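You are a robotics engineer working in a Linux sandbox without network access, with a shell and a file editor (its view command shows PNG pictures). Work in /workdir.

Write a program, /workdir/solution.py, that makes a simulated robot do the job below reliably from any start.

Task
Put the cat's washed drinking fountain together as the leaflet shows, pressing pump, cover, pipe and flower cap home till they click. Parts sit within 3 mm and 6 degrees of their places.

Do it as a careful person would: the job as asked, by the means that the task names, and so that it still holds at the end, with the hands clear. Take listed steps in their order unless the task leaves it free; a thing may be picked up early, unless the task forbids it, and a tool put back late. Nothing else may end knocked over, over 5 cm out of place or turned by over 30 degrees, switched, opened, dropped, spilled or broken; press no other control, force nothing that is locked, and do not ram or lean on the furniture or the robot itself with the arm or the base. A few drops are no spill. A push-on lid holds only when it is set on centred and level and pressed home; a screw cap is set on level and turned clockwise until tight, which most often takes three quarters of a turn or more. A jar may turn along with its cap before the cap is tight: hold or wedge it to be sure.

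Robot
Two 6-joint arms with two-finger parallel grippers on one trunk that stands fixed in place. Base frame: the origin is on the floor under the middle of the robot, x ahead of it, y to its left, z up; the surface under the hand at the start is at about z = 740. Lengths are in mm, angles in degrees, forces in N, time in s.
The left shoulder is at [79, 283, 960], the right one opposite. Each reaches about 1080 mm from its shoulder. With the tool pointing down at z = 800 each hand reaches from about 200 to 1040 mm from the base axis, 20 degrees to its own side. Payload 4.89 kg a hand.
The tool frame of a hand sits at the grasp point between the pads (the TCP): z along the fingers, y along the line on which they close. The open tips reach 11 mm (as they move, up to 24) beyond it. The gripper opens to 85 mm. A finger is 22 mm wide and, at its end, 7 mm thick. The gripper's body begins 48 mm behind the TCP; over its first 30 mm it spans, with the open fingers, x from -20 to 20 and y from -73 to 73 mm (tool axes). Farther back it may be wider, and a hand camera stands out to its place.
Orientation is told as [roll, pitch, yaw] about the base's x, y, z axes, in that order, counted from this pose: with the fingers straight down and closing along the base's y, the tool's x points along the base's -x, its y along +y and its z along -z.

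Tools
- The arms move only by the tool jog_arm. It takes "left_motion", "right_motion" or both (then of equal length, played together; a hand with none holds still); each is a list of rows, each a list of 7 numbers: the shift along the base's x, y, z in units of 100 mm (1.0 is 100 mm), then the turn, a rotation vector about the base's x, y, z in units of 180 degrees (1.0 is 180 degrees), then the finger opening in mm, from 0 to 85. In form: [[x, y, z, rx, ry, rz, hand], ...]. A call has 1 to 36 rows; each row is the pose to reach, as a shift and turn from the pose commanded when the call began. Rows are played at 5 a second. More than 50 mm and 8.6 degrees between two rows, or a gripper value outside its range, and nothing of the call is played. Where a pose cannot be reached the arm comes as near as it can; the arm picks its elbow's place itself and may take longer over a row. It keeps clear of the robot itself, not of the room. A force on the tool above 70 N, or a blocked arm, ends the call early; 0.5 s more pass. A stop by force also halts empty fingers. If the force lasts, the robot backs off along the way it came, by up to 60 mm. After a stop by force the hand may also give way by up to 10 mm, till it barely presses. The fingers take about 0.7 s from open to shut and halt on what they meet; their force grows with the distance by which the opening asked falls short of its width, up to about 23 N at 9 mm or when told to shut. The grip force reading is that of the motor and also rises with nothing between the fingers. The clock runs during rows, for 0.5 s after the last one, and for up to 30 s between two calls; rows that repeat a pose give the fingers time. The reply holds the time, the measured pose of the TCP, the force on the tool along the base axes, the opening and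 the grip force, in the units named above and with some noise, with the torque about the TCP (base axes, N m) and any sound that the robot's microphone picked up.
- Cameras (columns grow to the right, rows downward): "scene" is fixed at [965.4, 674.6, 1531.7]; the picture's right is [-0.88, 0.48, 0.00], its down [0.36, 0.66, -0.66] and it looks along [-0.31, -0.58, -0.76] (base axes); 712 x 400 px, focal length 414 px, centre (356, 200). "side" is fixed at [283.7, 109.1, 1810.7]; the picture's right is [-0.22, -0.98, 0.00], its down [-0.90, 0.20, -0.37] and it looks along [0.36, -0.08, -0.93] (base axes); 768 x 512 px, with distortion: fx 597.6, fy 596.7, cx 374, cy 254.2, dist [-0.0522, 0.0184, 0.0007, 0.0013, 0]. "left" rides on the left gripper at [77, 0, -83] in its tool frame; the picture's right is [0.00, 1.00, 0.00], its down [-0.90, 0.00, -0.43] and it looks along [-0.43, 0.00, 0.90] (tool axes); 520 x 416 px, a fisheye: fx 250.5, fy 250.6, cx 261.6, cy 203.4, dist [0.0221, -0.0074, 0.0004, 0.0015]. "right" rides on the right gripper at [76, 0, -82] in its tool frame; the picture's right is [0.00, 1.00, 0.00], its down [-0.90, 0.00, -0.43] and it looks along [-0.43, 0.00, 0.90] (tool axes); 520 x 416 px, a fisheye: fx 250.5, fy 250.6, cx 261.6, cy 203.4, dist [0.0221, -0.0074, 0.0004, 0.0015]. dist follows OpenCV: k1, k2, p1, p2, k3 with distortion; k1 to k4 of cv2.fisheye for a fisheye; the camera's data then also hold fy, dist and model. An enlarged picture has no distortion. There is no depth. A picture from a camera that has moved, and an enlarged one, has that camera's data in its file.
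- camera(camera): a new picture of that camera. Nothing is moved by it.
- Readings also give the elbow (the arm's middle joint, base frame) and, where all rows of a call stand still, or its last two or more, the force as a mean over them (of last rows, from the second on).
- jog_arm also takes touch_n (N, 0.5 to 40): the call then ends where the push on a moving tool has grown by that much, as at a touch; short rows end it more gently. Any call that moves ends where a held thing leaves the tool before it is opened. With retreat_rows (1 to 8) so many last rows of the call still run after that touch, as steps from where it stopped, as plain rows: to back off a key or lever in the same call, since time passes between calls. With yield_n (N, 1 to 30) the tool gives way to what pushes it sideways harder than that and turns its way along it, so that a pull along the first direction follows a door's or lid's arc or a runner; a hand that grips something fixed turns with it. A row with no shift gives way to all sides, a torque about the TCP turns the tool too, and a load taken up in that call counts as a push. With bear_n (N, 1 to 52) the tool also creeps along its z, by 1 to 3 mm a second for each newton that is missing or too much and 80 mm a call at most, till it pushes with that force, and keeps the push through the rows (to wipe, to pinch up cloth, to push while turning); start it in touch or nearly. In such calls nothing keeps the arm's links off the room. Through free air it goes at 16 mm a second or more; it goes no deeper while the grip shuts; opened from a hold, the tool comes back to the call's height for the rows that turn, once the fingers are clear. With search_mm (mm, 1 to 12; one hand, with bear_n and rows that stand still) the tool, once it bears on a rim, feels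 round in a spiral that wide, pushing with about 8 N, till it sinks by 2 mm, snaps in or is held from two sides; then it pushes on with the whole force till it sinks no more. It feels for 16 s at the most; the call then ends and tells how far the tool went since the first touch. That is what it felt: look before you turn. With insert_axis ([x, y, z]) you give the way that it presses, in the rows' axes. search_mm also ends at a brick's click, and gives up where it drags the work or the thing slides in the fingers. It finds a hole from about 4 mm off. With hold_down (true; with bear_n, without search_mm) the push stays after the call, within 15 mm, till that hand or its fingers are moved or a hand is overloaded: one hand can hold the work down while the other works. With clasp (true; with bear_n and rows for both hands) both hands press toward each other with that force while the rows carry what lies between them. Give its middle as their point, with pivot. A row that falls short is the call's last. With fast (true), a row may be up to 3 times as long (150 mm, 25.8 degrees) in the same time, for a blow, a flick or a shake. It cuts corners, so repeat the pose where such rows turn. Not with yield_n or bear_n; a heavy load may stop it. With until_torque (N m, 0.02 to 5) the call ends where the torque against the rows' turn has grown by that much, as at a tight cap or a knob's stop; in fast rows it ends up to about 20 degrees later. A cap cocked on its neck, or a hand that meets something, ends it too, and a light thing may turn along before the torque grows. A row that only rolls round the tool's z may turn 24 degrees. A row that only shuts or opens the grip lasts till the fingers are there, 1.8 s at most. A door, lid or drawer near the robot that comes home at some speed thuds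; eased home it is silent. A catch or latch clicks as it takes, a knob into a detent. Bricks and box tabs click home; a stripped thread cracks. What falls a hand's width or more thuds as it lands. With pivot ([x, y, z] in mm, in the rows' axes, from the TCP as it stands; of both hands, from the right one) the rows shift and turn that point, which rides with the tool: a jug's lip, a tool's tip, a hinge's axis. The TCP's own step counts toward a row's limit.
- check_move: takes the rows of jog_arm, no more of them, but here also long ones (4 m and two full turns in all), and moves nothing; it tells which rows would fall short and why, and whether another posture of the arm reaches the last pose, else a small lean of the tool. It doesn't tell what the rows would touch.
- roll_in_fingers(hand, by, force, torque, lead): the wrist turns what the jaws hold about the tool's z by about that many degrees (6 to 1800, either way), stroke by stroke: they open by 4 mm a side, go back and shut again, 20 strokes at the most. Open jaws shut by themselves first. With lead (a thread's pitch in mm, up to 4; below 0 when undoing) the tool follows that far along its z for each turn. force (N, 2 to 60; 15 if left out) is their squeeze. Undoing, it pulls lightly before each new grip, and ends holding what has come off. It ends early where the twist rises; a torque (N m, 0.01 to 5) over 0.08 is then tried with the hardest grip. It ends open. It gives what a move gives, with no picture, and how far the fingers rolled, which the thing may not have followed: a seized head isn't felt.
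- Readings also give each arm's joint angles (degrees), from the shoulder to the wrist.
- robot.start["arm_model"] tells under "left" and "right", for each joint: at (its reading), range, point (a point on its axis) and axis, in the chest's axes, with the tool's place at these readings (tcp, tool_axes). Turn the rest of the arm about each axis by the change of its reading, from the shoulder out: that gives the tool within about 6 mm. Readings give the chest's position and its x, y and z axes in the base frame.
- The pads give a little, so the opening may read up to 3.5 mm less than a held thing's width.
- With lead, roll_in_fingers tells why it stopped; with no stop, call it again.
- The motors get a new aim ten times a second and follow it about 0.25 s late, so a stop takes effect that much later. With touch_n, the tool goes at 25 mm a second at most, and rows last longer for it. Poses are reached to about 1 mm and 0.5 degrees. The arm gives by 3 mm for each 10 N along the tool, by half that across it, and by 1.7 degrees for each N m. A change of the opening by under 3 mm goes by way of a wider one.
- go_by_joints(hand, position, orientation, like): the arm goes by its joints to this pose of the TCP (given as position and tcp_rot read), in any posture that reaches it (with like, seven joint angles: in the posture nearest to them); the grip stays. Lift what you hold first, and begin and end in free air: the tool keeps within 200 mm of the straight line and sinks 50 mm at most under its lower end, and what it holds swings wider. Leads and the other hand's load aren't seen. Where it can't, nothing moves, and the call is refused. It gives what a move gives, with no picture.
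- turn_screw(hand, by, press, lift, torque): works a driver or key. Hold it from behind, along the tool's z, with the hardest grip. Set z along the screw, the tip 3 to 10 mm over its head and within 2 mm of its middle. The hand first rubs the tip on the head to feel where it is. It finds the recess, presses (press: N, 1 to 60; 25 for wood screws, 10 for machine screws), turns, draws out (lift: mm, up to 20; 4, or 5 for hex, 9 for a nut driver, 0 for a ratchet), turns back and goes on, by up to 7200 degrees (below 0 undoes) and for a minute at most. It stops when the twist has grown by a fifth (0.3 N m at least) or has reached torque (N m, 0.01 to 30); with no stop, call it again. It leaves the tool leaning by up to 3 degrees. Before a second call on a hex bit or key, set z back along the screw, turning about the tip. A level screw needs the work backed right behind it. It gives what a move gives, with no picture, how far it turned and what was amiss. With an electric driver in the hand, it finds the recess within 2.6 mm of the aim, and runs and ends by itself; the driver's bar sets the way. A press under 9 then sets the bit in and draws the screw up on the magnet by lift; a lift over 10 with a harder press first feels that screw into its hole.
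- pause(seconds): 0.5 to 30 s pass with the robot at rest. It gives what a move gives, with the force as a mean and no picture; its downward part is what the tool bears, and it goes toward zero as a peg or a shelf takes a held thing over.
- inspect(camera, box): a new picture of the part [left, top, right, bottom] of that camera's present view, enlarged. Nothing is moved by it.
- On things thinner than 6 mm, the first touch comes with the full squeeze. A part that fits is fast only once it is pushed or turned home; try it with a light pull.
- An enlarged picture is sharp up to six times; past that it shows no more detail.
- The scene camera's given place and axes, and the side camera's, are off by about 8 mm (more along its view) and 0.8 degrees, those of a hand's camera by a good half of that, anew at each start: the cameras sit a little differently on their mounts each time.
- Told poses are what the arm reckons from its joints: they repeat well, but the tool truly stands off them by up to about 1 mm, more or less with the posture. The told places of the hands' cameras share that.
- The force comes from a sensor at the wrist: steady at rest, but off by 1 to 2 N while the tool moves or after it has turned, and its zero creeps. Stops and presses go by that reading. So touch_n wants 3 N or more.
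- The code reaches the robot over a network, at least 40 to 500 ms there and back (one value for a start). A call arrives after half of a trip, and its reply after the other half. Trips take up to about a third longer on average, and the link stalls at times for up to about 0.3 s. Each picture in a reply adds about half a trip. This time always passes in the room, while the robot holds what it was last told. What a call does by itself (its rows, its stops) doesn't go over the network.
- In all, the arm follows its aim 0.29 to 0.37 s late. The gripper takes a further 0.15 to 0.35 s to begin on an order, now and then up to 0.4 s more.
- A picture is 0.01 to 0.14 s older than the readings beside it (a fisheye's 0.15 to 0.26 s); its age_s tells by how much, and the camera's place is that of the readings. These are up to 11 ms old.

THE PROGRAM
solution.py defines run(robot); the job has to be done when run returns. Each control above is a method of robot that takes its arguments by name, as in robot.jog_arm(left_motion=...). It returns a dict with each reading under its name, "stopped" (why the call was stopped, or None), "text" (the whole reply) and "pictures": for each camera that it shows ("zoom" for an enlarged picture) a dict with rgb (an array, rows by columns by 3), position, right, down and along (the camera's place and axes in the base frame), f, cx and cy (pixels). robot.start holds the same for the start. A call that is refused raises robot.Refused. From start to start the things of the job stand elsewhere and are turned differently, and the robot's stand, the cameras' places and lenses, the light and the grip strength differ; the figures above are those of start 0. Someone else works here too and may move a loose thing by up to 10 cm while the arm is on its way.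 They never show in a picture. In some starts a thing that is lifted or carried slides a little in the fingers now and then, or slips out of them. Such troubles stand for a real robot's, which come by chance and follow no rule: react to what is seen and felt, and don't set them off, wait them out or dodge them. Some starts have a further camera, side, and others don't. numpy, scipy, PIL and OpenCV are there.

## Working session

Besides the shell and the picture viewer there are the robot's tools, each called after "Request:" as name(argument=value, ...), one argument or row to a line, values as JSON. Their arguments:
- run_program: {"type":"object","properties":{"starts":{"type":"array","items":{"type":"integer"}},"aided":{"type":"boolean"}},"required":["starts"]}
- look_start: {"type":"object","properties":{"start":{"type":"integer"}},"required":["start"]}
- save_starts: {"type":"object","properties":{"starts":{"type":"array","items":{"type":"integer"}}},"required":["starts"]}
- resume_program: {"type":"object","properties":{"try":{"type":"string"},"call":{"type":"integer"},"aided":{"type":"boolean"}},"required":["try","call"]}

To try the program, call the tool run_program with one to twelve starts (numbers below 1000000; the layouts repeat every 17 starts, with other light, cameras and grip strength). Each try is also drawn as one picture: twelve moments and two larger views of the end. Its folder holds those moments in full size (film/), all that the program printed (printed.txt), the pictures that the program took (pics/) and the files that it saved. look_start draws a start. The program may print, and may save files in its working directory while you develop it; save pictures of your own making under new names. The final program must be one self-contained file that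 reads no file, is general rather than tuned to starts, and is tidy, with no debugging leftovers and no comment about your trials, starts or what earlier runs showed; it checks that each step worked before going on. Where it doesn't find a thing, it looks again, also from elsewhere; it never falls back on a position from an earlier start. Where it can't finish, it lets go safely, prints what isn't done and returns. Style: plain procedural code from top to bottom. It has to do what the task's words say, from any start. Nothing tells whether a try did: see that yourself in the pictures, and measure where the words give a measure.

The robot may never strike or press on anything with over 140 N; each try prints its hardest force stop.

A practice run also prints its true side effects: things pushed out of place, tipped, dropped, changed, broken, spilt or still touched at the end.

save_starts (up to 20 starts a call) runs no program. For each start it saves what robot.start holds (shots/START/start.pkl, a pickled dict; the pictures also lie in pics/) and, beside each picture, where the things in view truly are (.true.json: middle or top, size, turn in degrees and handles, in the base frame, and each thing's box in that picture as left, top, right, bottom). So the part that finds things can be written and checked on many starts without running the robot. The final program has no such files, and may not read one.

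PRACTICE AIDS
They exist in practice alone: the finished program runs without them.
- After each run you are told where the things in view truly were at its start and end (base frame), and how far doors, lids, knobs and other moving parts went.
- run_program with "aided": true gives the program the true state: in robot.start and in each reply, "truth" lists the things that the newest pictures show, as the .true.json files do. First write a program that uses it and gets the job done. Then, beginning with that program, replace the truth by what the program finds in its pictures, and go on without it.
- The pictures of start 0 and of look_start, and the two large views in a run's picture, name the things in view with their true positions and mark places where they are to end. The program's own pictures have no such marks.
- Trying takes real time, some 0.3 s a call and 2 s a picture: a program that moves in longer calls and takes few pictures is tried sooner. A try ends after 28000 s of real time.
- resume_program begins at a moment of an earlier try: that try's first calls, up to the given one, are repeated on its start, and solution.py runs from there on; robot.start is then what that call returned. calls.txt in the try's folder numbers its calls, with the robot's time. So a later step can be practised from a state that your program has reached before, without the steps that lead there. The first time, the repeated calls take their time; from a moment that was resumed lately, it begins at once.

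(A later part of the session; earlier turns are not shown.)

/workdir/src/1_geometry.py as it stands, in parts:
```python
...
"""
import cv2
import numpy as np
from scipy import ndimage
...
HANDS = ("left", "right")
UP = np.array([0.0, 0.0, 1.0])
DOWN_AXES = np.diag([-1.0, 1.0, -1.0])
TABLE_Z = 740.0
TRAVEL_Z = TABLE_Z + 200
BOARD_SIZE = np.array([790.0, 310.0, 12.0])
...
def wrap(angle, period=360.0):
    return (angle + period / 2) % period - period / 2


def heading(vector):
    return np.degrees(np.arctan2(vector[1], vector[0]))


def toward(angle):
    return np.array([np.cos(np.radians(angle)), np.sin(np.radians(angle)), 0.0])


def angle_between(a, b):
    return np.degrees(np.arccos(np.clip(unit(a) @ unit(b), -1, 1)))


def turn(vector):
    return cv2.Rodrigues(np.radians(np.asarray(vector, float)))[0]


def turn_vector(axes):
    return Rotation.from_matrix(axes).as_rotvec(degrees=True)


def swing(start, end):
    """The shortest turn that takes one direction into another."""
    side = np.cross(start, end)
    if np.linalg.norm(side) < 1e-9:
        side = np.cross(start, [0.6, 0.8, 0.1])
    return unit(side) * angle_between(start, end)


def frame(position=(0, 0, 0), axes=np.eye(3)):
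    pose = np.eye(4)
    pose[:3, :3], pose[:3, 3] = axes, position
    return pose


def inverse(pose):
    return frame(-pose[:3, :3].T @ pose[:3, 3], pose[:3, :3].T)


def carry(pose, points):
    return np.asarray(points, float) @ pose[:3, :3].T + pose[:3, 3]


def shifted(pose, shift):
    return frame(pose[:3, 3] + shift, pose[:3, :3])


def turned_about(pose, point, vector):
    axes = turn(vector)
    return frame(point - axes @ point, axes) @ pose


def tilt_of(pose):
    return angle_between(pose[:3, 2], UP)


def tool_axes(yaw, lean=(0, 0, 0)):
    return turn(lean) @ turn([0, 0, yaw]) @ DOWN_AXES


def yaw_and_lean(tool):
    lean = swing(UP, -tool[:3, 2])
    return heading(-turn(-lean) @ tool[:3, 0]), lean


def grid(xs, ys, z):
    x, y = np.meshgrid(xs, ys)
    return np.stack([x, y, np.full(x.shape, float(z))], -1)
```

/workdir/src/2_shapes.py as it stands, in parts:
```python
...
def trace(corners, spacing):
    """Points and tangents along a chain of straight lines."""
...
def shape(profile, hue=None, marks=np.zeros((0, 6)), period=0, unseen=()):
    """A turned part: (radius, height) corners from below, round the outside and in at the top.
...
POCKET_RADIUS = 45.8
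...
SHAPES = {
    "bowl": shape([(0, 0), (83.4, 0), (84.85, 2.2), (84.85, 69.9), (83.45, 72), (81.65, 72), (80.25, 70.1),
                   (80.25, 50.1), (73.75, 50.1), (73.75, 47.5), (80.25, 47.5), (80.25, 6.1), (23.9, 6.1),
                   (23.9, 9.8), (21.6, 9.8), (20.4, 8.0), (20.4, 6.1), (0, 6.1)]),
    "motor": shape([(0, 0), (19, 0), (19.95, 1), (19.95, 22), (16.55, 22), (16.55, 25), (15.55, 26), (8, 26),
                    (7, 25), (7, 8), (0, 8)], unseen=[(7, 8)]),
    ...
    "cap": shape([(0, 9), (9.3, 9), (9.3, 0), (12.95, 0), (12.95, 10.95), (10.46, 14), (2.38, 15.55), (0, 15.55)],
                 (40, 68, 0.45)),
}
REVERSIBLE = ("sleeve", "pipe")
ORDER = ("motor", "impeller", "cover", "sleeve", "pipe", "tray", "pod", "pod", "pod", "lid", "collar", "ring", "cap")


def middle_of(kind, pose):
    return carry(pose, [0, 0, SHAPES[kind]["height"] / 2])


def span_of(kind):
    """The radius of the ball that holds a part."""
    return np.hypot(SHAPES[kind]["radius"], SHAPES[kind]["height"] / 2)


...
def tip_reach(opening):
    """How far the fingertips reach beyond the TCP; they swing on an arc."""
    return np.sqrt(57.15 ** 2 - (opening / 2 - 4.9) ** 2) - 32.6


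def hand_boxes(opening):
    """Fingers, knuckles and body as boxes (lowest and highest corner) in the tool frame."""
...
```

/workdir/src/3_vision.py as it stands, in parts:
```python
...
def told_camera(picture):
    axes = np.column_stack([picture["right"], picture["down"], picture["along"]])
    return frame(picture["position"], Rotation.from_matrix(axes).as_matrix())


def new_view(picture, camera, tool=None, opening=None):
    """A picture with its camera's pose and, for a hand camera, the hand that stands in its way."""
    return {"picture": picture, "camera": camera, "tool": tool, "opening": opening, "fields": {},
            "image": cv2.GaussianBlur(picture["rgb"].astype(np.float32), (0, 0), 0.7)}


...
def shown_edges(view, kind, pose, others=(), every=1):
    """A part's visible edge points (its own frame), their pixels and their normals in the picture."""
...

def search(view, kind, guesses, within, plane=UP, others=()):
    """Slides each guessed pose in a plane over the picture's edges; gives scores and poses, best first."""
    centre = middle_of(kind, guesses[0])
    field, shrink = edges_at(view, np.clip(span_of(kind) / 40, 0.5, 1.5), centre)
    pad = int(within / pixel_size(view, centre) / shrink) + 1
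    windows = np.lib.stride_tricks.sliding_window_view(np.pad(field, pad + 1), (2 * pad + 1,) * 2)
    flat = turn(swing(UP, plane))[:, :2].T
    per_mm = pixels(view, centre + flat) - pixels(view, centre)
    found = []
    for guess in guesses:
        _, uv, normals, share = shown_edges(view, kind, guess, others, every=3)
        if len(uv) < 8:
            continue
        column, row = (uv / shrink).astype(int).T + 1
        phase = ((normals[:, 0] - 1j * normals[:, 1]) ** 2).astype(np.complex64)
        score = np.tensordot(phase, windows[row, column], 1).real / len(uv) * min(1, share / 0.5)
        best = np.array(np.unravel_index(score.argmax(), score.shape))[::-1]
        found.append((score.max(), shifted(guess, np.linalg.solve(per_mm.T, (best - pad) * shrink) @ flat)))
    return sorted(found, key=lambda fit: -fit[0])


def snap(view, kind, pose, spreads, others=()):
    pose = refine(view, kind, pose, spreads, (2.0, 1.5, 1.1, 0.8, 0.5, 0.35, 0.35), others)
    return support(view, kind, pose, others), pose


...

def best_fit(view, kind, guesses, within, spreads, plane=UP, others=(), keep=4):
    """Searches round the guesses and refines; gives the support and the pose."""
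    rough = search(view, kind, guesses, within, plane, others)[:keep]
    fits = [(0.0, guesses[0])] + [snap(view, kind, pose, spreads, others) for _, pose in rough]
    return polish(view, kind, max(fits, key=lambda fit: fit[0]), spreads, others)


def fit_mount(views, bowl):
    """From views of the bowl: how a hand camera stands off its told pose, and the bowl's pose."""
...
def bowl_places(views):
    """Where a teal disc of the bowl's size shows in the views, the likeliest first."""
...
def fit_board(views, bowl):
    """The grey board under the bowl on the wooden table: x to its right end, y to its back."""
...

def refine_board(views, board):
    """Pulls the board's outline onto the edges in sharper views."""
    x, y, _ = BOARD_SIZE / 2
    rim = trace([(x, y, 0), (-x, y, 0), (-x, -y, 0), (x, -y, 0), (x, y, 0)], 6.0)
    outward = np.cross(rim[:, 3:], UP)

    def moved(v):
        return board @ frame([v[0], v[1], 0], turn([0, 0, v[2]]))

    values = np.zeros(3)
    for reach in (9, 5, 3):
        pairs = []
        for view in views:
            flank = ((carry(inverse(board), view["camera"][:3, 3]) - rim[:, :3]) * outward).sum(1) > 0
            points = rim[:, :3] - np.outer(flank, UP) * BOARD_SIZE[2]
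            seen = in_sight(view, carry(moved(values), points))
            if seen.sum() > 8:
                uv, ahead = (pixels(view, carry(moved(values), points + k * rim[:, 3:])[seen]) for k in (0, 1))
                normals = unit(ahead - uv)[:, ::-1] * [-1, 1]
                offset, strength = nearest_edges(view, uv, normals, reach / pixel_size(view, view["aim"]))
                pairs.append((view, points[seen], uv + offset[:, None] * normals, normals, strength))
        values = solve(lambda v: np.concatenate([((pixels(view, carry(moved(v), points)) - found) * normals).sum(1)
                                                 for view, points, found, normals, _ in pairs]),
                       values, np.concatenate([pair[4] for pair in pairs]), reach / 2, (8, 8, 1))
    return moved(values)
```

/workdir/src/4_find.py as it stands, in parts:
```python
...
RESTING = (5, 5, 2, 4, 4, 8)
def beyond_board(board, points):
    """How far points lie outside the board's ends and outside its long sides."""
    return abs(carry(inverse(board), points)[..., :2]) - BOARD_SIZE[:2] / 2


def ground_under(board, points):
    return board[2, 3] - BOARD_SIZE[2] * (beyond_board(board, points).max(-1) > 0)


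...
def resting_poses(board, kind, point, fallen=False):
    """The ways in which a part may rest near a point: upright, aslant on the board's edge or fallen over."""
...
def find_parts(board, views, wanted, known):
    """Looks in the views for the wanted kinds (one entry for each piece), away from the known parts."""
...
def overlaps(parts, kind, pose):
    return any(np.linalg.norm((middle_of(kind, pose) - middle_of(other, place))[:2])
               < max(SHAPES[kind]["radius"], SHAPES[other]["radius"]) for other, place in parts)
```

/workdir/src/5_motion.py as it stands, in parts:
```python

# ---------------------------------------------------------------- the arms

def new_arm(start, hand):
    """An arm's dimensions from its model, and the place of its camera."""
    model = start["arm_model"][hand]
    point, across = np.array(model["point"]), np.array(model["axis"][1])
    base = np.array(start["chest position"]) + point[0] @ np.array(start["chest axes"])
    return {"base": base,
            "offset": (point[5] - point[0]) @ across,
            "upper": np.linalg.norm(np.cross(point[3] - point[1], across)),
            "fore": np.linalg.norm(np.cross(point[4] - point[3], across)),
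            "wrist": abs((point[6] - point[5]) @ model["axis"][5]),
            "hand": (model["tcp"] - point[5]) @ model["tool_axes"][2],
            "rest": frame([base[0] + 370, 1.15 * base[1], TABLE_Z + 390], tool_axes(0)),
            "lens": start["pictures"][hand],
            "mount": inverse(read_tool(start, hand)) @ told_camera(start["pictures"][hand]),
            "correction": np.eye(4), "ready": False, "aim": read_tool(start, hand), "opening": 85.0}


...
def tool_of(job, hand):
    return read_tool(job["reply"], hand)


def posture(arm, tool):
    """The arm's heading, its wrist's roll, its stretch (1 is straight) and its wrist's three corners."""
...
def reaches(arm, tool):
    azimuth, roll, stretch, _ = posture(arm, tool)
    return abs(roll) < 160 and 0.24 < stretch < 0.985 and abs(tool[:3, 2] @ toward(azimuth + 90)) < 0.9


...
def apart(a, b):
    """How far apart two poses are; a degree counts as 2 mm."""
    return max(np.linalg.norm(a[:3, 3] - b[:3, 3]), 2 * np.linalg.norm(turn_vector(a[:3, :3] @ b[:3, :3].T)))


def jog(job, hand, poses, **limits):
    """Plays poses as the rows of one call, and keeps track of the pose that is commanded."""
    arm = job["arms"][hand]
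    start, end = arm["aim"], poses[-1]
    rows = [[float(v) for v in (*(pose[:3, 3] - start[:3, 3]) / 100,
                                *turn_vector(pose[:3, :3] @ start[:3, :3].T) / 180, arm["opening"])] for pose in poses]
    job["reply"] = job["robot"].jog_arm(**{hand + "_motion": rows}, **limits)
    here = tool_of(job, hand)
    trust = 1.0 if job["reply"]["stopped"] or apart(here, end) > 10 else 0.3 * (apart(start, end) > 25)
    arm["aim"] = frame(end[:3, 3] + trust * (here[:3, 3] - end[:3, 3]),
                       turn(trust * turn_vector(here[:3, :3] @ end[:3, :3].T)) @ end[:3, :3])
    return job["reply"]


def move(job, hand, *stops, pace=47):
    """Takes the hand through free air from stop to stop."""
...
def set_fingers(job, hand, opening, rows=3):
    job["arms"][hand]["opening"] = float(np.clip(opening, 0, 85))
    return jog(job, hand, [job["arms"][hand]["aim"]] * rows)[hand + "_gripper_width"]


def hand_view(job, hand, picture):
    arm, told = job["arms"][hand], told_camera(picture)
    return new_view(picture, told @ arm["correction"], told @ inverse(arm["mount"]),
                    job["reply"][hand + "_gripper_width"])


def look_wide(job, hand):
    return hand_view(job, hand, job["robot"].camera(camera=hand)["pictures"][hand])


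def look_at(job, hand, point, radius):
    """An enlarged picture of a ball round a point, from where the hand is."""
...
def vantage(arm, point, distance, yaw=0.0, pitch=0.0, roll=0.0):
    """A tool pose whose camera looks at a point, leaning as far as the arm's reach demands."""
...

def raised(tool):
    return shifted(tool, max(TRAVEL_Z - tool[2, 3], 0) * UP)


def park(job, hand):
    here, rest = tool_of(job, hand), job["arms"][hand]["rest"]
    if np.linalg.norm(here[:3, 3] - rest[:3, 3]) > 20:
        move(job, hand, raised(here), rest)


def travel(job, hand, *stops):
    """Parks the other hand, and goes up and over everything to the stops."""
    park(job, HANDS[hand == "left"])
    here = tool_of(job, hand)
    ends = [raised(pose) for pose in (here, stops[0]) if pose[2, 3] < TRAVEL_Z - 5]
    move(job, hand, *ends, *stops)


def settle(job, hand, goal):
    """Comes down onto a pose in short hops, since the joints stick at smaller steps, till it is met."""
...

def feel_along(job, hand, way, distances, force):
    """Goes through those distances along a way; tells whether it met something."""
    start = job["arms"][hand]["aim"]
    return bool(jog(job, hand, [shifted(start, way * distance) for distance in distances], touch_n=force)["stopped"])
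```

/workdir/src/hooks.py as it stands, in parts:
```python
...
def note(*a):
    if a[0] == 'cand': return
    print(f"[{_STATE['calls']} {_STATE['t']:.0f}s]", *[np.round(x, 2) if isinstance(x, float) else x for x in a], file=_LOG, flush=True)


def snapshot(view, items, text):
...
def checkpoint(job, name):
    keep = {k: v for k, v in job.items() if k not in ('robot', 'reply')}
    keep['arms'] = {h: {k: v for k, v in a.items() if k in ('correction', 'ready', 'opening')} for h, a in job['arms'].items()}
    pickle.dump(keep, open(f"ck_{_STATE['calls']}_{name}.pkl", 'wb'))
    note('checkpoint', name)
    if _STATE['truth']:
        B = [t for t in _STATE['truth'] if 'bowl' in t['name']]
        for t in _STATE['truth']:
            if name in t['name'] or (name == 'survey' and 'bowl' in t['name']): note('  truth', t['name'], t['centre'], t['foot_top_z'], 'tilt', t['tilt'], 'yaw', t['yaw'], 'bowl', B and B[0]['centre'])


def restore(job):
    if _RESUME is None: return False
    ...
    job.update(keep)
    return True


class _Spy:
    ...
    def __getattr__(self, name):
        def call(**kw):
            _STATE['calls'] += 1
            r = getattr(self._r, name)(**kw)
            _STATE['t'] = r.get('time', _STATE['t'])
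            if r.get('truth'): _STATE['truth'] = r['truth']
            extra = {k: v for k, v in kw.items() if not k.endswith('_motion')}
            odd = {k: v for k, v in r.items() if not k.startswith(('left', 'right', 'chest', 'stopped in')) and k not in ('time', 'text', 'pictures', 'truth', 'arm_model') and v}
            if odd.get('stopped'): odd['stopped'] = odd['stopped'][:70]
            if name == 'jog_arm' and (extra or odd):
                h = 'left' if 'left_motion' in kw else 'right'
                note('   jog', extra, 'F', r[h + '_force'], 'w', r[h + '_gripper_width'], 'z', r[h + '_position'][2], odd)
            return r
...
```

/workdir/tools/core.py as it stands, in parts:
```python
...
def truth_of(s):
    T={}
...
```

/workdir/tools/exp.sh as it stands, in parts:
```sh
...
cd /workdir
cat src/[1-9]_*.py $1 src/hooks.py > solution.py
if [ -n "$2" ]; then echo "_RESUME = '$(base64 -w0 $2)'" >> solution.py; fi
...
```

View /tmp/m.png

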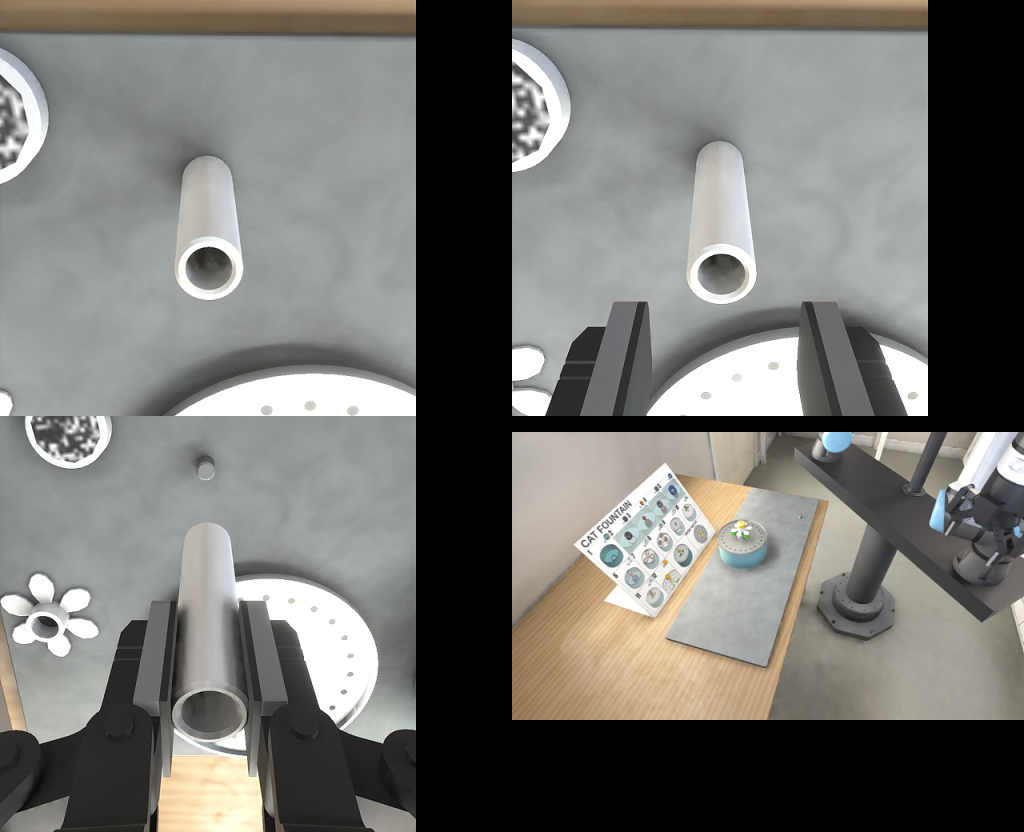

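```bash
cd /workdir; cp -r src src_v1
python - <<'E'
import re
def sub(f,a,b,n=1):
    s=open(f).read(); assert s.count(a)>=1,(f,a); open(f,'w').write(s.replace(a,b) if n==0 else s.replace(a,b,n))
sub('src/1_geometry.py','import cv2\n','import re\n\nimport cv2\n')
sub('src/2_shapes.py','''                 (40, 68, 0.45)),
}''','''                 (40, 68, 0.45)),
    "peg": shape([(0, 0), (5.5, 0), (5.5, 19), (0, 19)]),
}''')
sub('src/3_vision.py','''    rough = search(view, kind, guesses, within, plane, others)[:keep]
    fits = [(0.0, guesses[0])] + [snap(view, kind, pose, spreads, others) for _, pose in rough]
''','''    rough = [pose for _, pose in search(view, kind, guesses, within, others)[:4]]
    fits = [snap(view, kind, pose, spreads, others) for pose in guesses[:1] + rough]
''')
sub('src/3_vision.py','def best_fit(view, kind, guesses, within, spreads, plane=UP, others=(), keep=4):','def best_fit(view, kind, guesses, within, spreads, others=()):')
sub('src/3_vision.py','def search(view, kind, guesses, within, plane=UP, others=()):\n    """Slides each guessed pose in a plane over','def search(view, kind, guesses, within, others=()):\n    """Slides each guessed pose along x and y over')
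sub('src/3_vision.py','    flat = turn(swing(UP, plane))[:, :2].T\n','    flat = np.eye(3)[:2]\n')
sub('src/3_vision.py','\n\n\n\ndef refine_board','\n\n\ndef refine_board')
sub('src/5_motion.py','\n\n\n\ndef raised','\n\n\ndef raised')
sub('src/5_motion.py','''    job["reply"] = job["robot"].jog_arm(**{hand + "_motion": rows}, **limits)
''','''    job["reply"] = job["robot"].jog_arm(**{hand + "_motion": rows}, **limits)
    listen(job)
''')
sub('src/5_motion.py','''def jog(job, hand, poses, **limits):''','''def listen(job):
    """Keeps track of the joints that are fast. Where one pops, it is the weakest."""
    for sound in re.findall("snap|pop", job["reply"].get("heard") or ""):
        if sound == "snap":
            job["clicked"].add(job["pushed"])
        else:
            job["clicked"].discard(next((kind for kind in WEAKEST_FIRST if kind in job["clicked"]), None))


def jog(job, hand, poses, **limits):''')
sub('src/2_shapes.py','REVERSIBLE = ("sleeve", "pipe")\n','REVERSIBLE = ("sleeve", "pipe")\nWEAKEST_FIRST = ("cover", "pipe", "motor", "cap")\n')
s=open('src/5_motion.py').read()
s=s[:s.index('def feel_along')]+'''def feel_along(job, hand, way, distance, pace, force):
    """Goes that far along a way at a steady pace (mm a row); tells whether it met something."""
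    start, rows = job["arms"][hand]["aim"], int(np.clip(distance / pace + 1, 1, 34))
    shares = np.r_[np.arange(rows) + 0.5, rows, rows] / rows
    return bool(jog(job, hand, [shifted(start, way * distance * s) for s in shares], touch_n=force)["stopped"])


def ease_down(job, hand, depth, force, side_force, way=-UP):
    """Goes down in short steps, each felt at rest, and steps back from a side force.

    It ends at that depth, at a sound or at that force, and gives the depth that it reached.
    """
    arm, steps, done = job["arms"][hand], round(depth / STEP), 0
    zero, aside = np.array(jog(job, hand, [arm["aim"]] * 3)[hand + "_force"]), np.zeros(3)
    trace_ = []  #DBG
    for _ in range(steps + 18):
        onward = 1 if np.linalg.norm(aside) < side_force else -1
        if done + onward > steps:
            break
        giving = np.clip((0.12 if onward > 0 else 0.27) * aside, -0.6, 0.6)
        reply = jog(job, hand, [shifted(arm["aim"], onward * depth / steps * way + giving)] * 3)
        push = reply[hand + "_force"] - zero
        done, aside = done + onward, push * [1, 1, 0]
        trace_.append('%d:%.1f/%.1f/%.1f@%.1f' % (done, *push @ turn([0, 0, posture(arm, arm['aim'])[0]]), reply[hand + '_position'][2] % 100))  #DBG
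        if reply.get("heard") or reply["stopped"] or push[2] > force:
            break
    note('ease', job['pushed'], *trace_, job['reply'].get('heard') or '')  #DBG
    return depth * done / steps
'''
s=s.replace('''# ---------------------------------------------------------------- the arms

''','''# ---------------------------------------------------------------- the arms

STEP = 1.2  # The shortest step that the joints follow without sticking.


''')
open('src/5_motion.py','w').write(s)
E
cat > src/6_plan.py <<'E'


# ---------------------------------------------------------------- choosing a grip

# Width where it is held; heights over its foot of the fingertips and of the top of the wall that they hold.
GRIPS = {"motor": (39.9, 8, 22), "impeller": (21.9, 17.5, 24), "cover": (39.7, 3, 15), "sleeve": (58.7, 10, 29),
         "pipe": (18, 52, 83), "tray": (27.9, 10, 18.2), "pod": (45.8, 6.5, 14.2), "lid": (29.9, 11, 25),
         "collar": (26, 4, 14), "ring": (26, 4, 14), "cap": (25.9, 2.5, 11)}
NO_POINTS = np.zeros((0, 3))
CAMERA_BOXES = np.array([[(0, -14, -135), (62, 14, -88)], [(56, -21, -122), (102, 21, -70)]])


def built(job, kind):
    return next((pose for name, pose in job["built"] if name == kind), None)


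def all_but(job, *poses):
    """All things on the table but those at the given poses."""
    return [(kind, pose) for kind, pose in job["built"] + job["loose"] + job["pegs"]
            if not any(pose is other for other in poses)]


def tip_on_axis(height, yaw, pitch, aside, opening):
    """The tool in a part's frame, with a point of its tips' end on the part's axis; aside is toward the low corner."""
    axes = turn([0, 0, yaw]) @ turn([0, pitch, 0]) @ DOWN_AXES
    return frame(height * UP - axes @ [-np.sign(pitch) * aside, 0, tip_reach(opening)], axes)


def grip_pose(kind, yaw, pitch, aside):
    """The tool in a part's frame, pitched about the line on which the fingers close."""
    width, height, top = GRIPS[kind]
    rise = (11 - aside) * abs(np.sin(np.radians(pitch)))
    return tip_on_axis(min(height + rise, top - 4), yaw, pitch, aside, width)


def skin_of(parts, near):
    """Points all over those of the parts that are near a point."""
    points = np.vstack([carry(pose, SHAPES[kind]["skin"]) for kind, pose in parts] + [NO_POINTS])
    return points[np.linalg.norm(points - near, axis=1) < 190]


def gap_to(points, tool, boxes):
    """The least gap, up to 8 mm, between points and the hand on its way in along its own axis."""
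    local, gap = carry(inverse(tool), points).T, 8.0
    for low, high in boxes:
        x, y, z = local[:, local[2] < high[2] + gap]
        beyond = np.array([np.maximum(low[0] - x, x - high[0]), np.maximum(low[1] - y, y - high[1]), z - high[2]])
        gap = np.sqrt(np.square(beyond.clip(0)).sum(0).min(initial=gap ** 2))
    return gap


def crowding(job, hand, tool, openings, own, others):
    """A cost for how near the hand comes to the part it takes, other parts, the ground, leaflet and robot."""
    board = job["board"]
    boxes = np.concatenate([hand_boxes(opening) for opening in openings] + [CAMERA_BOXES])
    corners = carry(tool, np.concatenate([np.where(pick, boxes[:, 0], boxes[:, 1]) for pick in np.ndindex(2, 2, 2)]))
    wrist = posture(job["arms"][hand], tool)[3]
    outer = np.vstack([corners, wrist - 55 * UP + 30 * board[:3, 1], wrist + 60 * board[:3, 1]])
    behind = carry(inverse(board), outer)
    leaflet = 160 + 0.35 * behind[:, 2] - behind[:, 1]
    leaflet = np.maximum(leaflet + max(carry(inverse(board), tool[:3, 3])[1] - 115, 0), behind[:, 2] - 275).min()
    robot = np.maximum(outer[:, 0] - 175, outer[:, 2] - TABLE_Z - 100).min()
    ground = min((outer[:, 2] - ground_under(board, outer)).min(), gap_to(job["rim"], tool, boxes))
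    if min(leaflet, robot) < 0 or ground < 1.2 or gap_to(own, tool, hand_boxes(openings[0])) < 0.7:
        return np.inf
    gap = gap_to(others, tool, boxes)
    return 3 * max(7 - gap, 0) + 2 * max(2.5 - ground, 0) + 0.2 * max(25 - leaflet, 0) if gap >= 1 else np.inf


def strain(arm, *tools):
    """A cost for poses near the ends of an arm's reach."""
    if not all(reaches(arm, tool) for tool in tools):
        return np.inf
    _, rolls, stretches, _ = zip(*(posture(arm, tool) for tool in tools))
    return 200 * max(max(stretches) - 0.94, 0) + 100 * max(0.3 - min(stretches), 0) + 0.02 * max(np.abs(rolls))


def hover_over(grasp):
    back = -grasp[:3, 2]
    return shifted(grasp, back * np.clip((TRAVEL_Z - grasp[2, 3]) / back[2], 60, 190))


def best_setting(job, hand, kind, grip, seats, roll, others):
    """The cheapest way to set a gripped part on one of the seats: cost, tool pose and seat."""
    arm, width = job["arms"][hand], GRIPS[kind][0]
    tools = [seat @ grip for seat in seats]
    costs = [strain(arm, tool, raised(tool)) + 0.02 * abs(posture(arm, tool)[1] - roll) for tool in tools]
    options = [(np.inf, None, None)]
    for i in np.argsort(costs):
        if costs[i] == np.inf or len(options) > 4:
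            break
        cost = costs[i] + crowding(job, hand, tools[i], (width + 9, width), NO_POINTS, others)
        options += [(cost, tools[i], seats[i])] * bool(cost < np.inf)
    return min(options, key=lambda option: option[0])


def grips_for(kind, pose, most_pitch):
    """Grips on a part as it rests, each with a cost, in the part's frame."""
    downhill = heading(pose[2, :3]) if tilt_of(pose) > 5 else 0
    grips = []
    for pitch in range(-most_pitch, most_pitch + 1, 8):
        usual = min(abs(pitch) / 3.5, 11)
        for aside in (usual, usual / 2, 0) if tilt_of(pose) > 30 and pitch else (usual,):
            grips += [(0.5 * abs(pitch), grip_pose(kind, downhill + yaw, pitch, aside)) for yaw in range(0, 360, 15)]
    if kind in REVERSIBLE:
        grips += [(cost, end_over_end(kind) @ grip) for cost, grip in grips]
    return grips


def end_over_end(kind):
    return frame(SHAPES[kind]["height"] * UP, turn([180, 0, 0]))


def plan_grip(job, kind, pose, seats, most_pitch):
    """The hand, grasp and opening with which a part is best taken and brought to one of the seats, or None."""
    width, others = GRIPS[kind][0], all_but(job, pose)
    own, near = skin_of([(kind, pose)], pose[:3, 3]), skin_of(others, pose[:3, 3])
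    round_seat = skin_of(others, seats[0][:3, 3])
    options = []
    for cost, grip in grips_for(kind, pose, most_pitch):
        grasp = pose @ grip
        lean = angle_between(-grasp[:3, 2], UP)
        for hand, arm in job["arms"].items() if lean < 62 else ():
            effort = 0.25 * lean + strain(arm, grasp, hover_over(grasp), raised(hover_over(grasp)), raised(grasp))
            options.append((cost + effort + 3 * (hand != job["hand"]), hand, grip))
    plans, best = [], np.inf
    for cost, hand, grip in sorted(options, key=lambda option: option[0]):
        if cost >= best or len(plans) > 14:
            break
        grasp = pose @ grip
        tight, play = min((14 - play + crowding(job, hand, grasp, (width + play, width), own, near), play)
                          for play in (14, 8))
        if cost + tight < best:
            upright = end_over_end(kind) if grip[2, 2] > 0 else np.eye(4)
            roll = posture(job["arms"][hand], grasp)[1]
            total = cost + tight + best_setting(job, hand, kind, upright @ grip, seats, roll, round_seat)[0]
            plans += [{"cost": total, "hand": hand, "grasp": grasp, "opening": width + play, "seen": pose,
                       "pose": pose @ upright}] * bool(total < np.inf)
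            best = min(best, total)
    return min(plans, key=lambda plan: plan["cost"], default=None)


def plan_press(job, kind):
    """The hand, tool pose and opening with which the fingertips come down on a built part.

    They come down shut, but on the cover they stand astride its nozzle, and lean away from the pipe.
    """
    pose, opening, height = built(job, kind), 0, SHAPES[kind]["height"]
    if kind == "cover":
        opening, height = 23, 15.9
    leaning = kind == "cover" and built(job, "pipe") is not None
    others = skin_of(all_but(job, pose), pose[:3, 3])
    options = []
    for hand, arm in job["arms"].items():
        for yaw in range(0, 360, 15):
            for pitch in (28, -28, 33, -33) if leaning else (0,):
                tool = frame(pose[:3, 3]) @ tip_on_axis(height, yaw, pitch, 11, opening)
                cost = strain(arm, tool, raised(tool)) + 3 * (hand != job["hand"])
                if cost < np.inf:
                    cost += crowding(job, hand, shifted(tool, 2 * UP), (opening,), NO_POINTS, others)
                options.append((cost, hand, tool))
    cost, hand, tool = min(options, key=lambda option: option[0])
    if cost == np.inf:
        raise RuntimeError(f"no finger gets at the {kind} to press it")
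    return hand, tool, opening


def spun(place, step=15):
    return [place @ frame(axes=turn([0, 0, spin])) for spin in range(0, 360, step)]


def clear_spots(job, kind, others):
    """Up to three places on the board with room for a part, within easy reach."""
    x, y, _ = BOARD_SIZE / 2 - SHAPES[kind]["radius"] - 4
    points = carry(job["board"], grid(np.arange(-x, x, 8), np.arange(-y, y, 8), 0)).reshape(-1, 3)
    room = np.min([np.linalg.norm((points - middle_of(name, pose))[:, :2], axis=1)
                   - (span_of(name) if tilt_of(pose) > 10 else SHAPES[name]["radius"]) for name, pose in others], 0)
    room -= SHAPES[kind]["radius"]
    merit = np.minimum(room, 45) - 0.08 * np.linalg.norm(points - carry(job["board"], [60, -30, 0]), axis=1)
    spots = []
    for i in np.argsort(-merit):
        if room[i] > 5 and len(spots) < 3 and all(np.linalg.norm(points[i] - spot) > 80 for spot in spots):
            spots.append(points[i])
    return [frame(spot, job["board"][:3, :3]) for spot in spots]
E
cat > src/7_work.py <<'E'


# ---------------------------------------------------------------- taking bearings

def nearest_hand(job, point):
    return min(HANDS, key=lambda hand: np.linalg.norm(job["arms"][hand]["base"] - point))


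def calibrate(job, hand, bowl):
    """Learns how a hand's camera sits on its mount, from four sides of the bowl; gives the bowl's pose or None."""
    arm, views = job["arms"][hand], []
    arm["correction"] = np.eye(4)
    for angles in ((-80, 0, 0), (0, 0, 20), (0, -10, -20), (80, 0, 0)):
        travel(job, hand, vantage(arm, middle_of("bowl", bowl), 280, *angles))
        view = look_at(job, hand, middle_of("bowl", bowl), 115)
        guesses = [shifted(bowl, rise * UP) for rise in (0, -8, -4, 4, 8)]
        score, view["bowl"] = best_fit(view, "bowl", guesses, 35, (10, 10, 10, 1, 1, 1))
        note('bowl view', round(score, 2))  #DBG
        if score < 0.2:
            return None
        bowl = frame(np.r_[view["bowl"][:2, 3], bowl[2, 3]])
        views.append(view)
    arm["correction"], bowl, quality = fit_mount(views, bowl)
    note('calibrated', hand, arm['correction'][:3, 3], turn_vector(arm['correction'][:3, :3]), bowl[:3, 3], quality)  #DBG
    return bowl if quality > 0.36 else None


def take_bearings(job):
    """Finds the bowl, calibrates both hand cameras on it and finds the board."""
    pictures = {name: job["robot"].camera(camera=name)["pictures"][name] if job["setbacks"] else picture
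                for name, picture in job["robot"].start["pictures"].items()}
    views = [hand_view(job, name, picture) if name in HANDS else new_view(picture, told_camera(picture))
             for name, picture in pictures.items()]
    for point in bowl_places(views):
        first = nearest_hand(job, point)
        bowl = calibrate(job, HANDS[first == "left"], frame(point))
        bowl = bowl if bowl is None else calibrate(job, first, bowl)
        if bowl is not None:
            travel(job, first, vantage(job["arms"][first], bowl[:3, 3] - [40, 0, 0], 430))
            score, job["board"] = fit_board([look_wide(job, first)], bowl)
            note('board', score, job['board'][:3, 3], heading(job['board'][:3, 0]))  #DBG
            job["built"] = [("bowl", frame(bowl[:3, 3], job["board"][:3, :3]))]
            return
    for hand in HANDS:
        park(job, hand)
    raise RuntimeError("the bowl wasn't found")


def look_over(job, point, yaw):
    """Four sharp views of the table round a point."""
    hand = nearest_hand(job, point)
    travel(job, hand, vantage(job["arms"][hand], point, 400, yaw))
    return [look_at(job, hand, point + job["board"][:3, :2] @ (x, y), 145) for x in (-80, 80) for y in (-90, 90)]


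def survey(job):
    """Looks over the table for all parts that aren't built in, each time from other places."""
    along, across, yaw = ((0, -20, 0), (40, -50, 35), (-40, 20, -35))[job["surveys"] % 3]
    points = [carry(job["board"], [x + along, across, 0]) for x in (-320, 0, 320)]
    points.sort(key=lambda point: nearest_hand(job, point) != job["hand"])
    views = [view for point in points for view in look_over(job, point, yaw)]
    if job["surveys"] == 0:
        x, y, _ = BOARD_SIZE / 2
        job["board"] = refine_board(views, job["board"])
        job["rim"] = carry(job["board"], trace([(x, y, 0), (-x, y, 0), (-x, -y, 0), (x, -y, 0), (x, y, 0)], 4)[:, :3])
        job["built"] = [("bowl", frame(built(job, "bowl")[:3, 3], job["board"][:3, :3]))]
    job["loose"] = find_parts(job["board"], views, ORDER[len(job["built"]) - 1:], job["built"] + job["pegs"])
    job["surveys"], job["astray"] = job["surveys"] + 1, False
    for view in views: snapshot(view, job['loose'], 'survey')  #DBG
    checkpoint(job, 'survey')  #DBG


def sight_fountain(job, hand, mate, in_hand=()):
    """Corrects the poses of the built parts, and closely that of one of them; gives how far the fountain was off."""
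    large = "bowl" if built(job, "lid") is None else "lid"

    def others(kind):
        return all_but(job, built(job, kind)) + list(in_hand)

    for radius, within in ((105, 8), (220, 120)):
        view = look_at(job, hand, middle_of(large, built(job, large)) + 20 * UP, radius)
        score, pose = best_fit(view, large, [built(job, large)], within, (3, 3, 1.5, 0.15, 0.15, 1),
                               others(large) if within < 10 else in_hand)
        snapshot(view, [(large, pose)], f'sight {large} {score:.2f}')  #DBG
        if score > 0.33:
            break
    else:
        raise RuntimeError("the fountain isn't where it was")
    shift = pose[:3, 3] - built(job, large)[:3, 3]
    note('sight', large, round(score, 2), shift, pose[:3, 3])  #DBG
    job["built"] = [(kind, shifted(place, shift)) for kind, place in job["built"]]
    if mate != large and np.linalg.norm(shift) < 6:
        guess = built(job, mate)
        view = look_at(job, hand, carry(guess, SHAPES[mate]["height"] * UP), SHAPES[mate]["radius"] + 14)
        score, pose = best_fit(view, mate, [guess], 2, (1, 1, 0.15, 0.3, 0.3, 2), others(mate))
        note('mate', mate, round(score, 2), carry(pose, SHAPES[mate]['height'] * UP) - carry(guess, SHAPES[mate]['height'] * UP), swing(UP, pose[:3, 2]))  #DBG
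        snapshot(view, [(mate, pose)], f'mate {mate} {score:.2f}')  #DBG
        if score > 0.25 and apart(pose, guess) < 5:
            job["built"] = [(kind, pose if kind == mate else place) for kind, place in job["built"]]
    return np.linalg.norm(shift)


# ---------------------------------------------------------------- taking a part

def follow(tool, old, new):
    """Moves a tool pose along with a part, leaving the part's spin aside."""
    return shifted(turned_about(tool, old[:3, 3], swing(old[:3, 2], new[:3, 2])), new[:3, 3] - old[:3, 3])


def look_at_loose(job, hand, kind, pose):
    """A close fit of a loose part near where it was seen."""
    middle, others = middle_of(kind, pose), all_but(job)
    view = look_at(job, hand, middle, span_of(kind) + 18)
    resting = resting_poses(job["board"], kind, middle, tilt_of(pose) > 55)
    guesses = [pose] + [guess for guess in resting if guess[:3, 2] @ pose[:3, 2] > 0.5]
    score, pose = best_fit(view, kind, guesses, 13, RESTING, others)
    if tilt_of(pose) < np.degrees(3.5 / SHAPES[kind]["radius"]):
        level = turned_about(pose, middle_of(kind, pose), swing(pose[:3, 2], UP))
        fit = snap(view, kind, level, (3, 3, 1.5, 0.1, 0.1, 5), others)
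        score, pose = fit if fit[0] > score - 0.1 else (score, pose)
    note('loose', kind, round(score, 2), pose[:3, 3], round(tilt_of(pose), 1))  #DBG
    snapshot(view, [(kind, pose)], f'loose {kind} {score:.2f}')  #DBG
    if score < 0.36:
        raise RuntimeError(f"the {kind} isn't where it was")
    return pose


def holds(job, hand, kind):
    return -5 < job["reply"][hand + "_gripper_width"] - GRIPS[kind][0] < 3


def look_in_hand(job):
    """Finds the pose of the held part in the tool frame."""
    hand, kind, held = job["hand"], job["load"], job["held"]
    if not holds(job, hand, kind):
        raise RuntimeError(f"the {kind} has slipped")
    pads, fits = np.array([0, 0, tip_reach(GRIPS[kind][0]) - 4]), []
    for spread in (1, 2.5):
        view = look_at(job, hand, middle_of(kind, tool_of(job, hand) @ held), span_of(kind) + 9 * spread)
        view.update(camera=inverse(view["tool"]) @ view["camera"], tool=np.eye(4))
        guesses = [shifted(turned_about(held, pads, [0, pitch * spread, 0]), [0, 0, slide * spread])
                   for pitch in (0, -5, 5, -11, 11, -18, 18) for slide in (0, -2.5, 2.5, 5)]
        fits.append(best_fit(view, kind, guesses, 7 * spread, IN_FINGERS))
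        snapshot(view, [(kind, fits[-1][1])], f'held {kind} {fits[-1][0]:.2f}')  #DBG
        if fits[-1][0] > 0.45:
            break
    score, seen = max(fits, key=lambda fit: fit[0])
    note('held', kind, round(score, 2), seen[:3, 3], 'moved', seen[:3, 3] - held[:3, 3], swing(held[:3, 2], seen[:3, 2]))  #DBG
    if score < 0.3:
        raise RuntimeError(f"the {kind} doesn't show in the fingers")
    job["held"] = seen


def choose_grip(job, kind, poses, seats):
    """The easiest grip on one of some parts: for one of the seats or, failing that, for a clear spot."""
    goals = [(seats, 32)] * bool(seats) + [(spun(spot), 56) for spot in clear_spots(job, kind, all_but(job, *poses[:1]))]
    for places, most_pitch in goals:
        plans = [plan_grip(job, kind, pose, places, most_pitch) for pose in poses]
        if any(plans):
            return min(filter(None, plans), key=lambda plan: plan["cost"])
    job["astray"] = True
    raise RuntimeError(f"there is no way to grip the {kind}")


def take(job, kind, plan):
    """Goes to a part, grips it and lifts it. Till that has worked, the part counts as astray."""
    hand, grasp, pose = plan["hand"], plan["grasp"], plan["pose"]
    note('plan', kind, hand, round(plan['cost'], 1), 'lean', round(angle_between(-grasp[:3, 2], UP)), 'pitch', round(angle_between(-grasp[:3, 2], pose[:3, 2])), plan['opening'])  #DBG
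    job["loose"] = [part for part in job["loose"] if part[1] is not plan["seen"]]
    job["astray"], job["arms"][hand]["opening"] = True, 85.0
    travel(job, hand, hover_over(grasp))
    for near in (False, True):
        if near:
            job["arms"][hand]["opening"] = min(plan["opening"], 85)
            move(job, hand, shifted(grasp, -(SHAPES[kind]["height"] - GRIPS[kind][1] + 22) * grasp[:3, 2]))
        seen = look_at_loose(job, hand, kind, pose)
        grasp, pose = follow(grasp, pose, seen), seen
    way = grasp[:3, 2]
    distance = (grasp[:3, 3] - tool_of(job, hand)[:3, 3]) @ way - 8
    move(job, hand, shifted(grasp, -distance * way))
    if feel_along(job, hand, way, distance, 3, 7):
        raise RuntimeError(f"the fingers met something on their way to the {kind}")
    held = inverse(tool_of(job, hand)) @ pose
    set_fingers(job, hand, 0, 5)
    note('gripped', kind, job['reply'][hand + '_gripper_width'], job['reply'][hand + '_gripper_force'], 'miss', tool_of(job, hand)[:3, 3] - grasp[:3, 3])  #DBG
    if not holds(job, hand, kind):
        raise RuntimeError(f"the fingers missed the {kind}")
    job.update(load=kind, held=held, astray=False, misses=0)
    if kind == "pipe" and tilt_of(pose) < 5 and not job["pegs"]:
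        job["pegs"] = [("peg", frame(pose[:3, 3]))]
    move(job, hand, shifted(tool_of(job, hand), 20 * UP), pace=8)
    move(job, hand, raised(tool_of(job, hand)))
    look_in_hand(job)


def let_go(job):
    """Opens the fingers a little, lifts them clear and opens them wide."""
    hand = job["hand"]
    set_fingers(job, hand, job["reply"][hand + "_gripper_width"] + 9.5, 5)
    job["load"] = None
    move(job, hand, raised(tool_of(job, hand)))
    set_fingers(job, hand, 85)


def set_aside(job):
    """Puts the held part down on a clear spot: upright if the hand can, else as it hangs."""
    hand, kind, held = job["hand"], job["load"], job["held"]
    tool, spots = tool_of(job, hand), clear_spots(job, kind, all_but(job))
    if not spots:
        raise RuntimeError(f"there is no room for the {kind}")
    roll = posture(job["arms"][hand], tool)[1]
    for spot in spots:
        _, setting, seat = best_setting(job, hand, kind, inverse(held), spun(spot), roll,
                                        skin_of(all_but(job), spot[:3, 3]))
        if setting is not None:
            break
    else:
        setting = frame(spots[0][:3, 3], tool_axes(yaw_and_lean(tool)[0]))
        lowest = min(carry(setting @ held, SHAPES[kind]["skin"])[:, 2].min(), setting[2, 3] - 24)
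        setting, seat = shifted(setting, (spots[0][2, 3] - lowest) * UP), None
    note('aside', kind, setting[:3, 3], seat is not None)  #DBG
    travel(job, hand, shifted(setting, 25 * UP))
    for _ in range(2):
        if feel_along(job, hand, -UP, 30, 1.5, 6):
            break
    job["loose"] += [(kind, seat)] * (seat is not None)
    job["astray"] |= seat is None
    let_go(job)


# ---------------------------------------------------------------- putting a part in

# The part that it goes onto, and heights of its foot over the board: where the two meet, where it is
# let go and where it is home. Motor and cover are pushed till they click. A side force of little over
# 1 N on the top of the pipe pops the cover off, so the last parts are let go early and slide home.
SEATS = {"motor": ("bowl", 9.8, 0, 6), "impeller": ("motor", 32, 16.5, 14), "cover": ("motor", 32, 22, 28),
         "sleeve": ("cover", 44, 12, 10), "pipe": ("cover", 55, 48, 44), "tray": ("pipe", 128, 53.5, 52),
         "pod": ("tray", 60, 56.5, 55), "lid": ("pipe", 128, 67.5, 66), "collar": ("pipe", 128, 126.5, 92),
         "ring": ("pipe", 128, 126.5, 106), "cap": ("pipe", 128, 126.8, 120)}
LIGHT_TOUCH, FIRM_TOUCH = 0.55, 2.5
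IN_FINGERS = (4, 1, 4, 2, 8, 5)


def pockets(job):
    return [carry(built(job, "tray"), toward(angle) * POCKET_RADIUS) for angle in (90, 210, 330)]


def seats_for(job, kind):
    """The poses in which the next part of a kind may be let go."""
    base = shifted(built(job, "bowl"), max(SEATS[kind][2:]) * UP)
    places = [base]
    if kind == "pod":
        places = [frame(np.r_[pocket[:2], base[2, 3]]) for pocket in pockets(job)]
        places = [place for place in places if not overlaps([p for p in job["built"] if p[0] == "pod"], kind, place)]
    return [seat for place in places for seat in spun(place, SHAPES[kind]["period"] if kind in KEYED else 15)]


def setting_for(tool, held, kind, seat):
    """The tool pose nearest to the given one that has the held part on the seat."""
    axes = (tool @ held)[:3, :3]
    axes = turn(swing(axes[:, 2], seat[:3, 2])) @ axes
    if kind in KEYED:
        axes = axes @ turn([0, 0, wrap(heading(axes.T @ seat[:3, 0]), SHAPES[kind]["period"])])
    return frame(seat[:3, 3], axes) @ inverse(held)


def sighting_pose(job, setting):
    """A pose near the way down from which the camera sees past the held part to its mate."""
    hand, kind, held = job["hand"], job["load"], job["held"]
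    arm, mate = job["arms"][hand], SEATS[kind][0]
    top = max(carry(pose, SHAPES[name]["skin"])[:, 2].max() for name, pose in all_but(job))
    above = shifted(setting, (top + 14 + 12 * job["misses"] - (setting @ held)[2, 3]) * UP)
    options = [(-1, above)]
    for distance in np.array([0.5, 1, 1.3]) * (SHAPES[kind]["radius"] + 28):
        for tool in (shifted(above, distance * toward(angle)) for angle in range(0, 360, 30)):
            if crowding(job, hand, tool, (GRIPS[kind][0],), NO_POINTS, NO_POINTS) + strain(arm, tool) < np.inf \
                    and carry(inverse(job["board"]), tool[:3, 3])[1] + SHAPES[kind]["radius"] < 185:
                view = {"picture": arm["lens"], "camera": tool @ arm["mount"], "tool": tool, "opening": GRIPS[kind][0]}
                of_mate, of_bowl = (shown_edges(view, name, built(job, name), [(kind, tool @ held)], 3)[3]
                                    for name in (mate, "bowl"))
                options.append((min(of_mate, 0.95) + 0.5 * of_bowl - distance / 500, tool))
    return max(options, key=lambda option: option[0])[1]


def mouth_for(job, kind, seat):
    """The seat, centred on the mate's mouth as that was last seen, and at the board's height."""
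    mate = SEATS[kind][0]
    mouths = pockets(job) if kind == "pod" else [carry(built(job, mate), SHAPES[mate]["height"] * UP)]
    mouth = min(mouths, key=lambda point: np.linalg.norm(point - seat[:3, 3]))
    return frame(np.r_[mouth[:2], built(job, "bowl")[2, 3]], seat[:3, :3])


def line_up(job, goal):
    """Brings the held part to a pose, and looks that it hasn't slid in the fingers meanwhile."""
    hand, kind = job["hand"], job["load"]
    start = shifted(setting_for(tool_of(job, hand), job["held"], kind, goal), 16 * UP)
    move(job, hand, shifted(start, max(tool_of(job, hand)[2, 3] - start[2, 3], 0) * UP), start)
    for _ in range(4):
        before = job["held"]
        settle(job, hand, setting_for(tool_of(job, hand), before, kind, goal))
        look_in_hand(job)
        slide = (tool_of(job, hand) @ job["held"] - tool_of(job, hand) @ before)[:3, 3]
        if np.linalg.norm(slide * [1, 1, 0.5]) < 0.45 and angle_between(before[:3, 2], job["held"][:3, 2]) < 1.2:
            return
    raise RuntimeError(f"the {kind} doesn't stay still in the fingers")


def put_in(job):
    """Sets the held part in its place."""
    hand, kind = job["hand"], job["load"]
    mate, entry, release, home = SEATS[kind]
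    seats, roll = seats_for(job, kind), posture(job["arms"][hand], tool_of(job, hand))[1]
    _, setting, seat = best_setting(job, hand, kind, inverse(job["held"]), seats, roll,
                                    skin_of(all_but(job), seats[0][:3, 3]))
    if setting is None:
        return set_aside(job)
    travel(job, hand, sighting_pose(job, setting))
    if sight_fountain(job, hand, mate, [(kind, tool_of(job, hand) @ job["held"])]) >= 6:
        return None
    mouth, start = mouth_for(job, kind, seat), entry + 2 * STEP
    line_up(job, shifted(mouth, start * UP))
    note('above', kind, (tool_of(job, hand) @ job['held'])[:3, 3] - mouth[:3, 3] - entry * UP)  #DBG
    job["pushed"] = kind
    felt_to = release if entry - release < 11 else entry - 3 * STEP
    force, side_force = (2.5, LIGHT_TOUCH) if mate == "pipe" else (10 if release < home else 5, FIRM_TOUCH)
    height = start - ease_down(job, hand, start - felt_to, force, side_force)
    if height > max(felt_to, home + 1) + 0.1 and kind not in job["clicked"]:
        raise RuntimeError(f"the {kind} doesn't go in")
    if felt_to > release:
        feel_along(job, hand, -UP, height - release, 2.5, 7)
    note('down', kind, (tool_of(job, hand) @ job['held'])[:3, 3] - mouth[:3, 3] - home * UP)  #DBG
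    pose = frame(mouth[:3, 3] + home * UP, (tool_of(job, hand) @ job["held"])[:3, :3])
    job["astray"] = True
    let_go(job)
    check_placed(job, kind, turned_about(pose, pose[:3, 3], swing(pose[:3, 2], UP)), release - home)
    job["astray"] = False
    checkpoint(job, kind)  #DBG


def check_placed(job, kind, home, drop):
    """Looks that a part is home, if need be from other sides; a part that isn't counts as loose again."""
    hand, fits = job["hand"], []
    guesses = [shifted(home, rise * UP) for rise in np.arange(0, max(drop, 0) + 7, 3)]
    for yaw in (None, 60, -60):
        if yaw:
            travel(job, hand, vantage(job["arms"][hand], middle_of(kind, home), 270, yaw))
        view = look_at(job, hand, middle_of(kind, home), span_of(kind) + 12 + max(drop, 0) / 2)
        fits.append(best_fit(view, kind, guesses, 5, (1, 1, 2, 2, 2, 5), job["built"]))
        score, pose = fits[-1]
        spin = wrap(heading(pose[:3, 0]) - heading(job["board"][:3, 0]), SHAPES[kind]["period"]) if kind in KEYED else 0
        note('placed', kind, round(score, 2), pose[:3, 3] - home[:3, 3], round(tilt_of(pose), 1), round(spin, 1))  #DBG
        snapshot(view, [(kind, pose)], f'placed {kind} {score:.2f}')  #DBG
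        if score > 0.33 and np.linalg.norm(pose[:3, 3] - home[:3, 3]) < 2.7 and max(tilt_of(pose), abs(spin)) < 4.5:
            job["built"].append((kind, home))
            return
    if kind in job["clicked"]:
        job["built"].append((kind, home))
        return
    score, pose = max(fits, key=lambda fit: fit[0])
    if score > 0.4:
        job["loose"].append((kind, pose))
        job["astray"] = False
    raise RuntimeError(f"the {kind} isn't in its place")


def press_home(job, kind):
    """Presses a built part with the fingertips till it clicks, and leaves it at once."""
    hand, tool, opening = plan_press(job, kind)
    arm, before = job["arms"][hand], carry(built(job, kind), SHAPES[kind]["height"] * UP)
    arm["opening"] = 85.0
    travel(job, hand, raised(tool))
    if sight_fountain(job, hand, kind) >= 6:
        return
    tool = shifted(tool, carry(built(job, kind), SHAPES[kind]["height"] * UP) - before)
    set_fingers(job, hand, opening, 4)
    move(job, hand, raised(tool), shifted(tool, 12 * UP), pace=20)
    # A loaded arm gives way outward; the press slants inward by as much.
    way = -UP - 0.085 * toward(posture(arm, tool)[0])
    jog(job, hand, [shifted(tool, -distance * way) for distance in (9, 6, 3.5, 3.5)])
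    job["pushed"] = kind
    ease_down(job, hand, 15 * STEP, 16, LIGHT_TOUCH if kind in ("pipe", "cap") else FIRM_TOUCH, way)
    jog(job, hand, [shifted(arm["aim"], -(48 if opening == 0 else 15) * way)] * 2)
    move(job, hand, raised(tool_of(job, hand)))
    checkpoint(job, 'pressed_' + kind)  #DBG
    if kind not in job["clicked"]:
        raise RuntimeError(f"the {kind} didn't click")


# ---------------------------------------------------------------- the job

def unfastened(job):
    return [kind for kind, _ in job["built"] if kind in WEAKEST_FIRST and kind not in job["clicked"]]


def still_to_do(job):
    return [f"press the {kind} home" for kind in unfastened(job)] \
        + [f"put in the {kind}" for kind in ORDER[max(len(job["built"]) - 1, 0):]]


def back_off(job):
    """After a setback: lifts the hand clear, with the part if it still has it."""
    hand = job["hand"]
    job["misses"] += 1
    if job["load"] and holds(job, hand, job["load"]):
        move(job, hand, raised(tool_of(job, hand)), pace=10)
    else:
        job["astray"] |= bool(job["load"])
        let_go(job)
    job["stumbled"] = False


def next_step(job):
    """Does the one thing that is next."""
    slack, placed = unfastened(job), len(job["built"]) - 1
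    if job["stumbled"]:
        back_off(job)
    elif not job["built"]:
        take_bearings(job)
    elif job["load"]:
        (set_aside if slack or job["misses"] > 2 else put_in)(job)
    elif job["astray"]:
        survey(job)
    elif slack and (placed <= ORDER.index("tray") or slack[0] == "cap"):
        press_home(job, slack[0])
    elif slack:
        kind, pose = job["built"][-1]
        plan = choose_grip(job, kind, [pose], [])
        job["built"].pop()
        take(job, kind, plan)
    else:
        kind = ORDER[placed]
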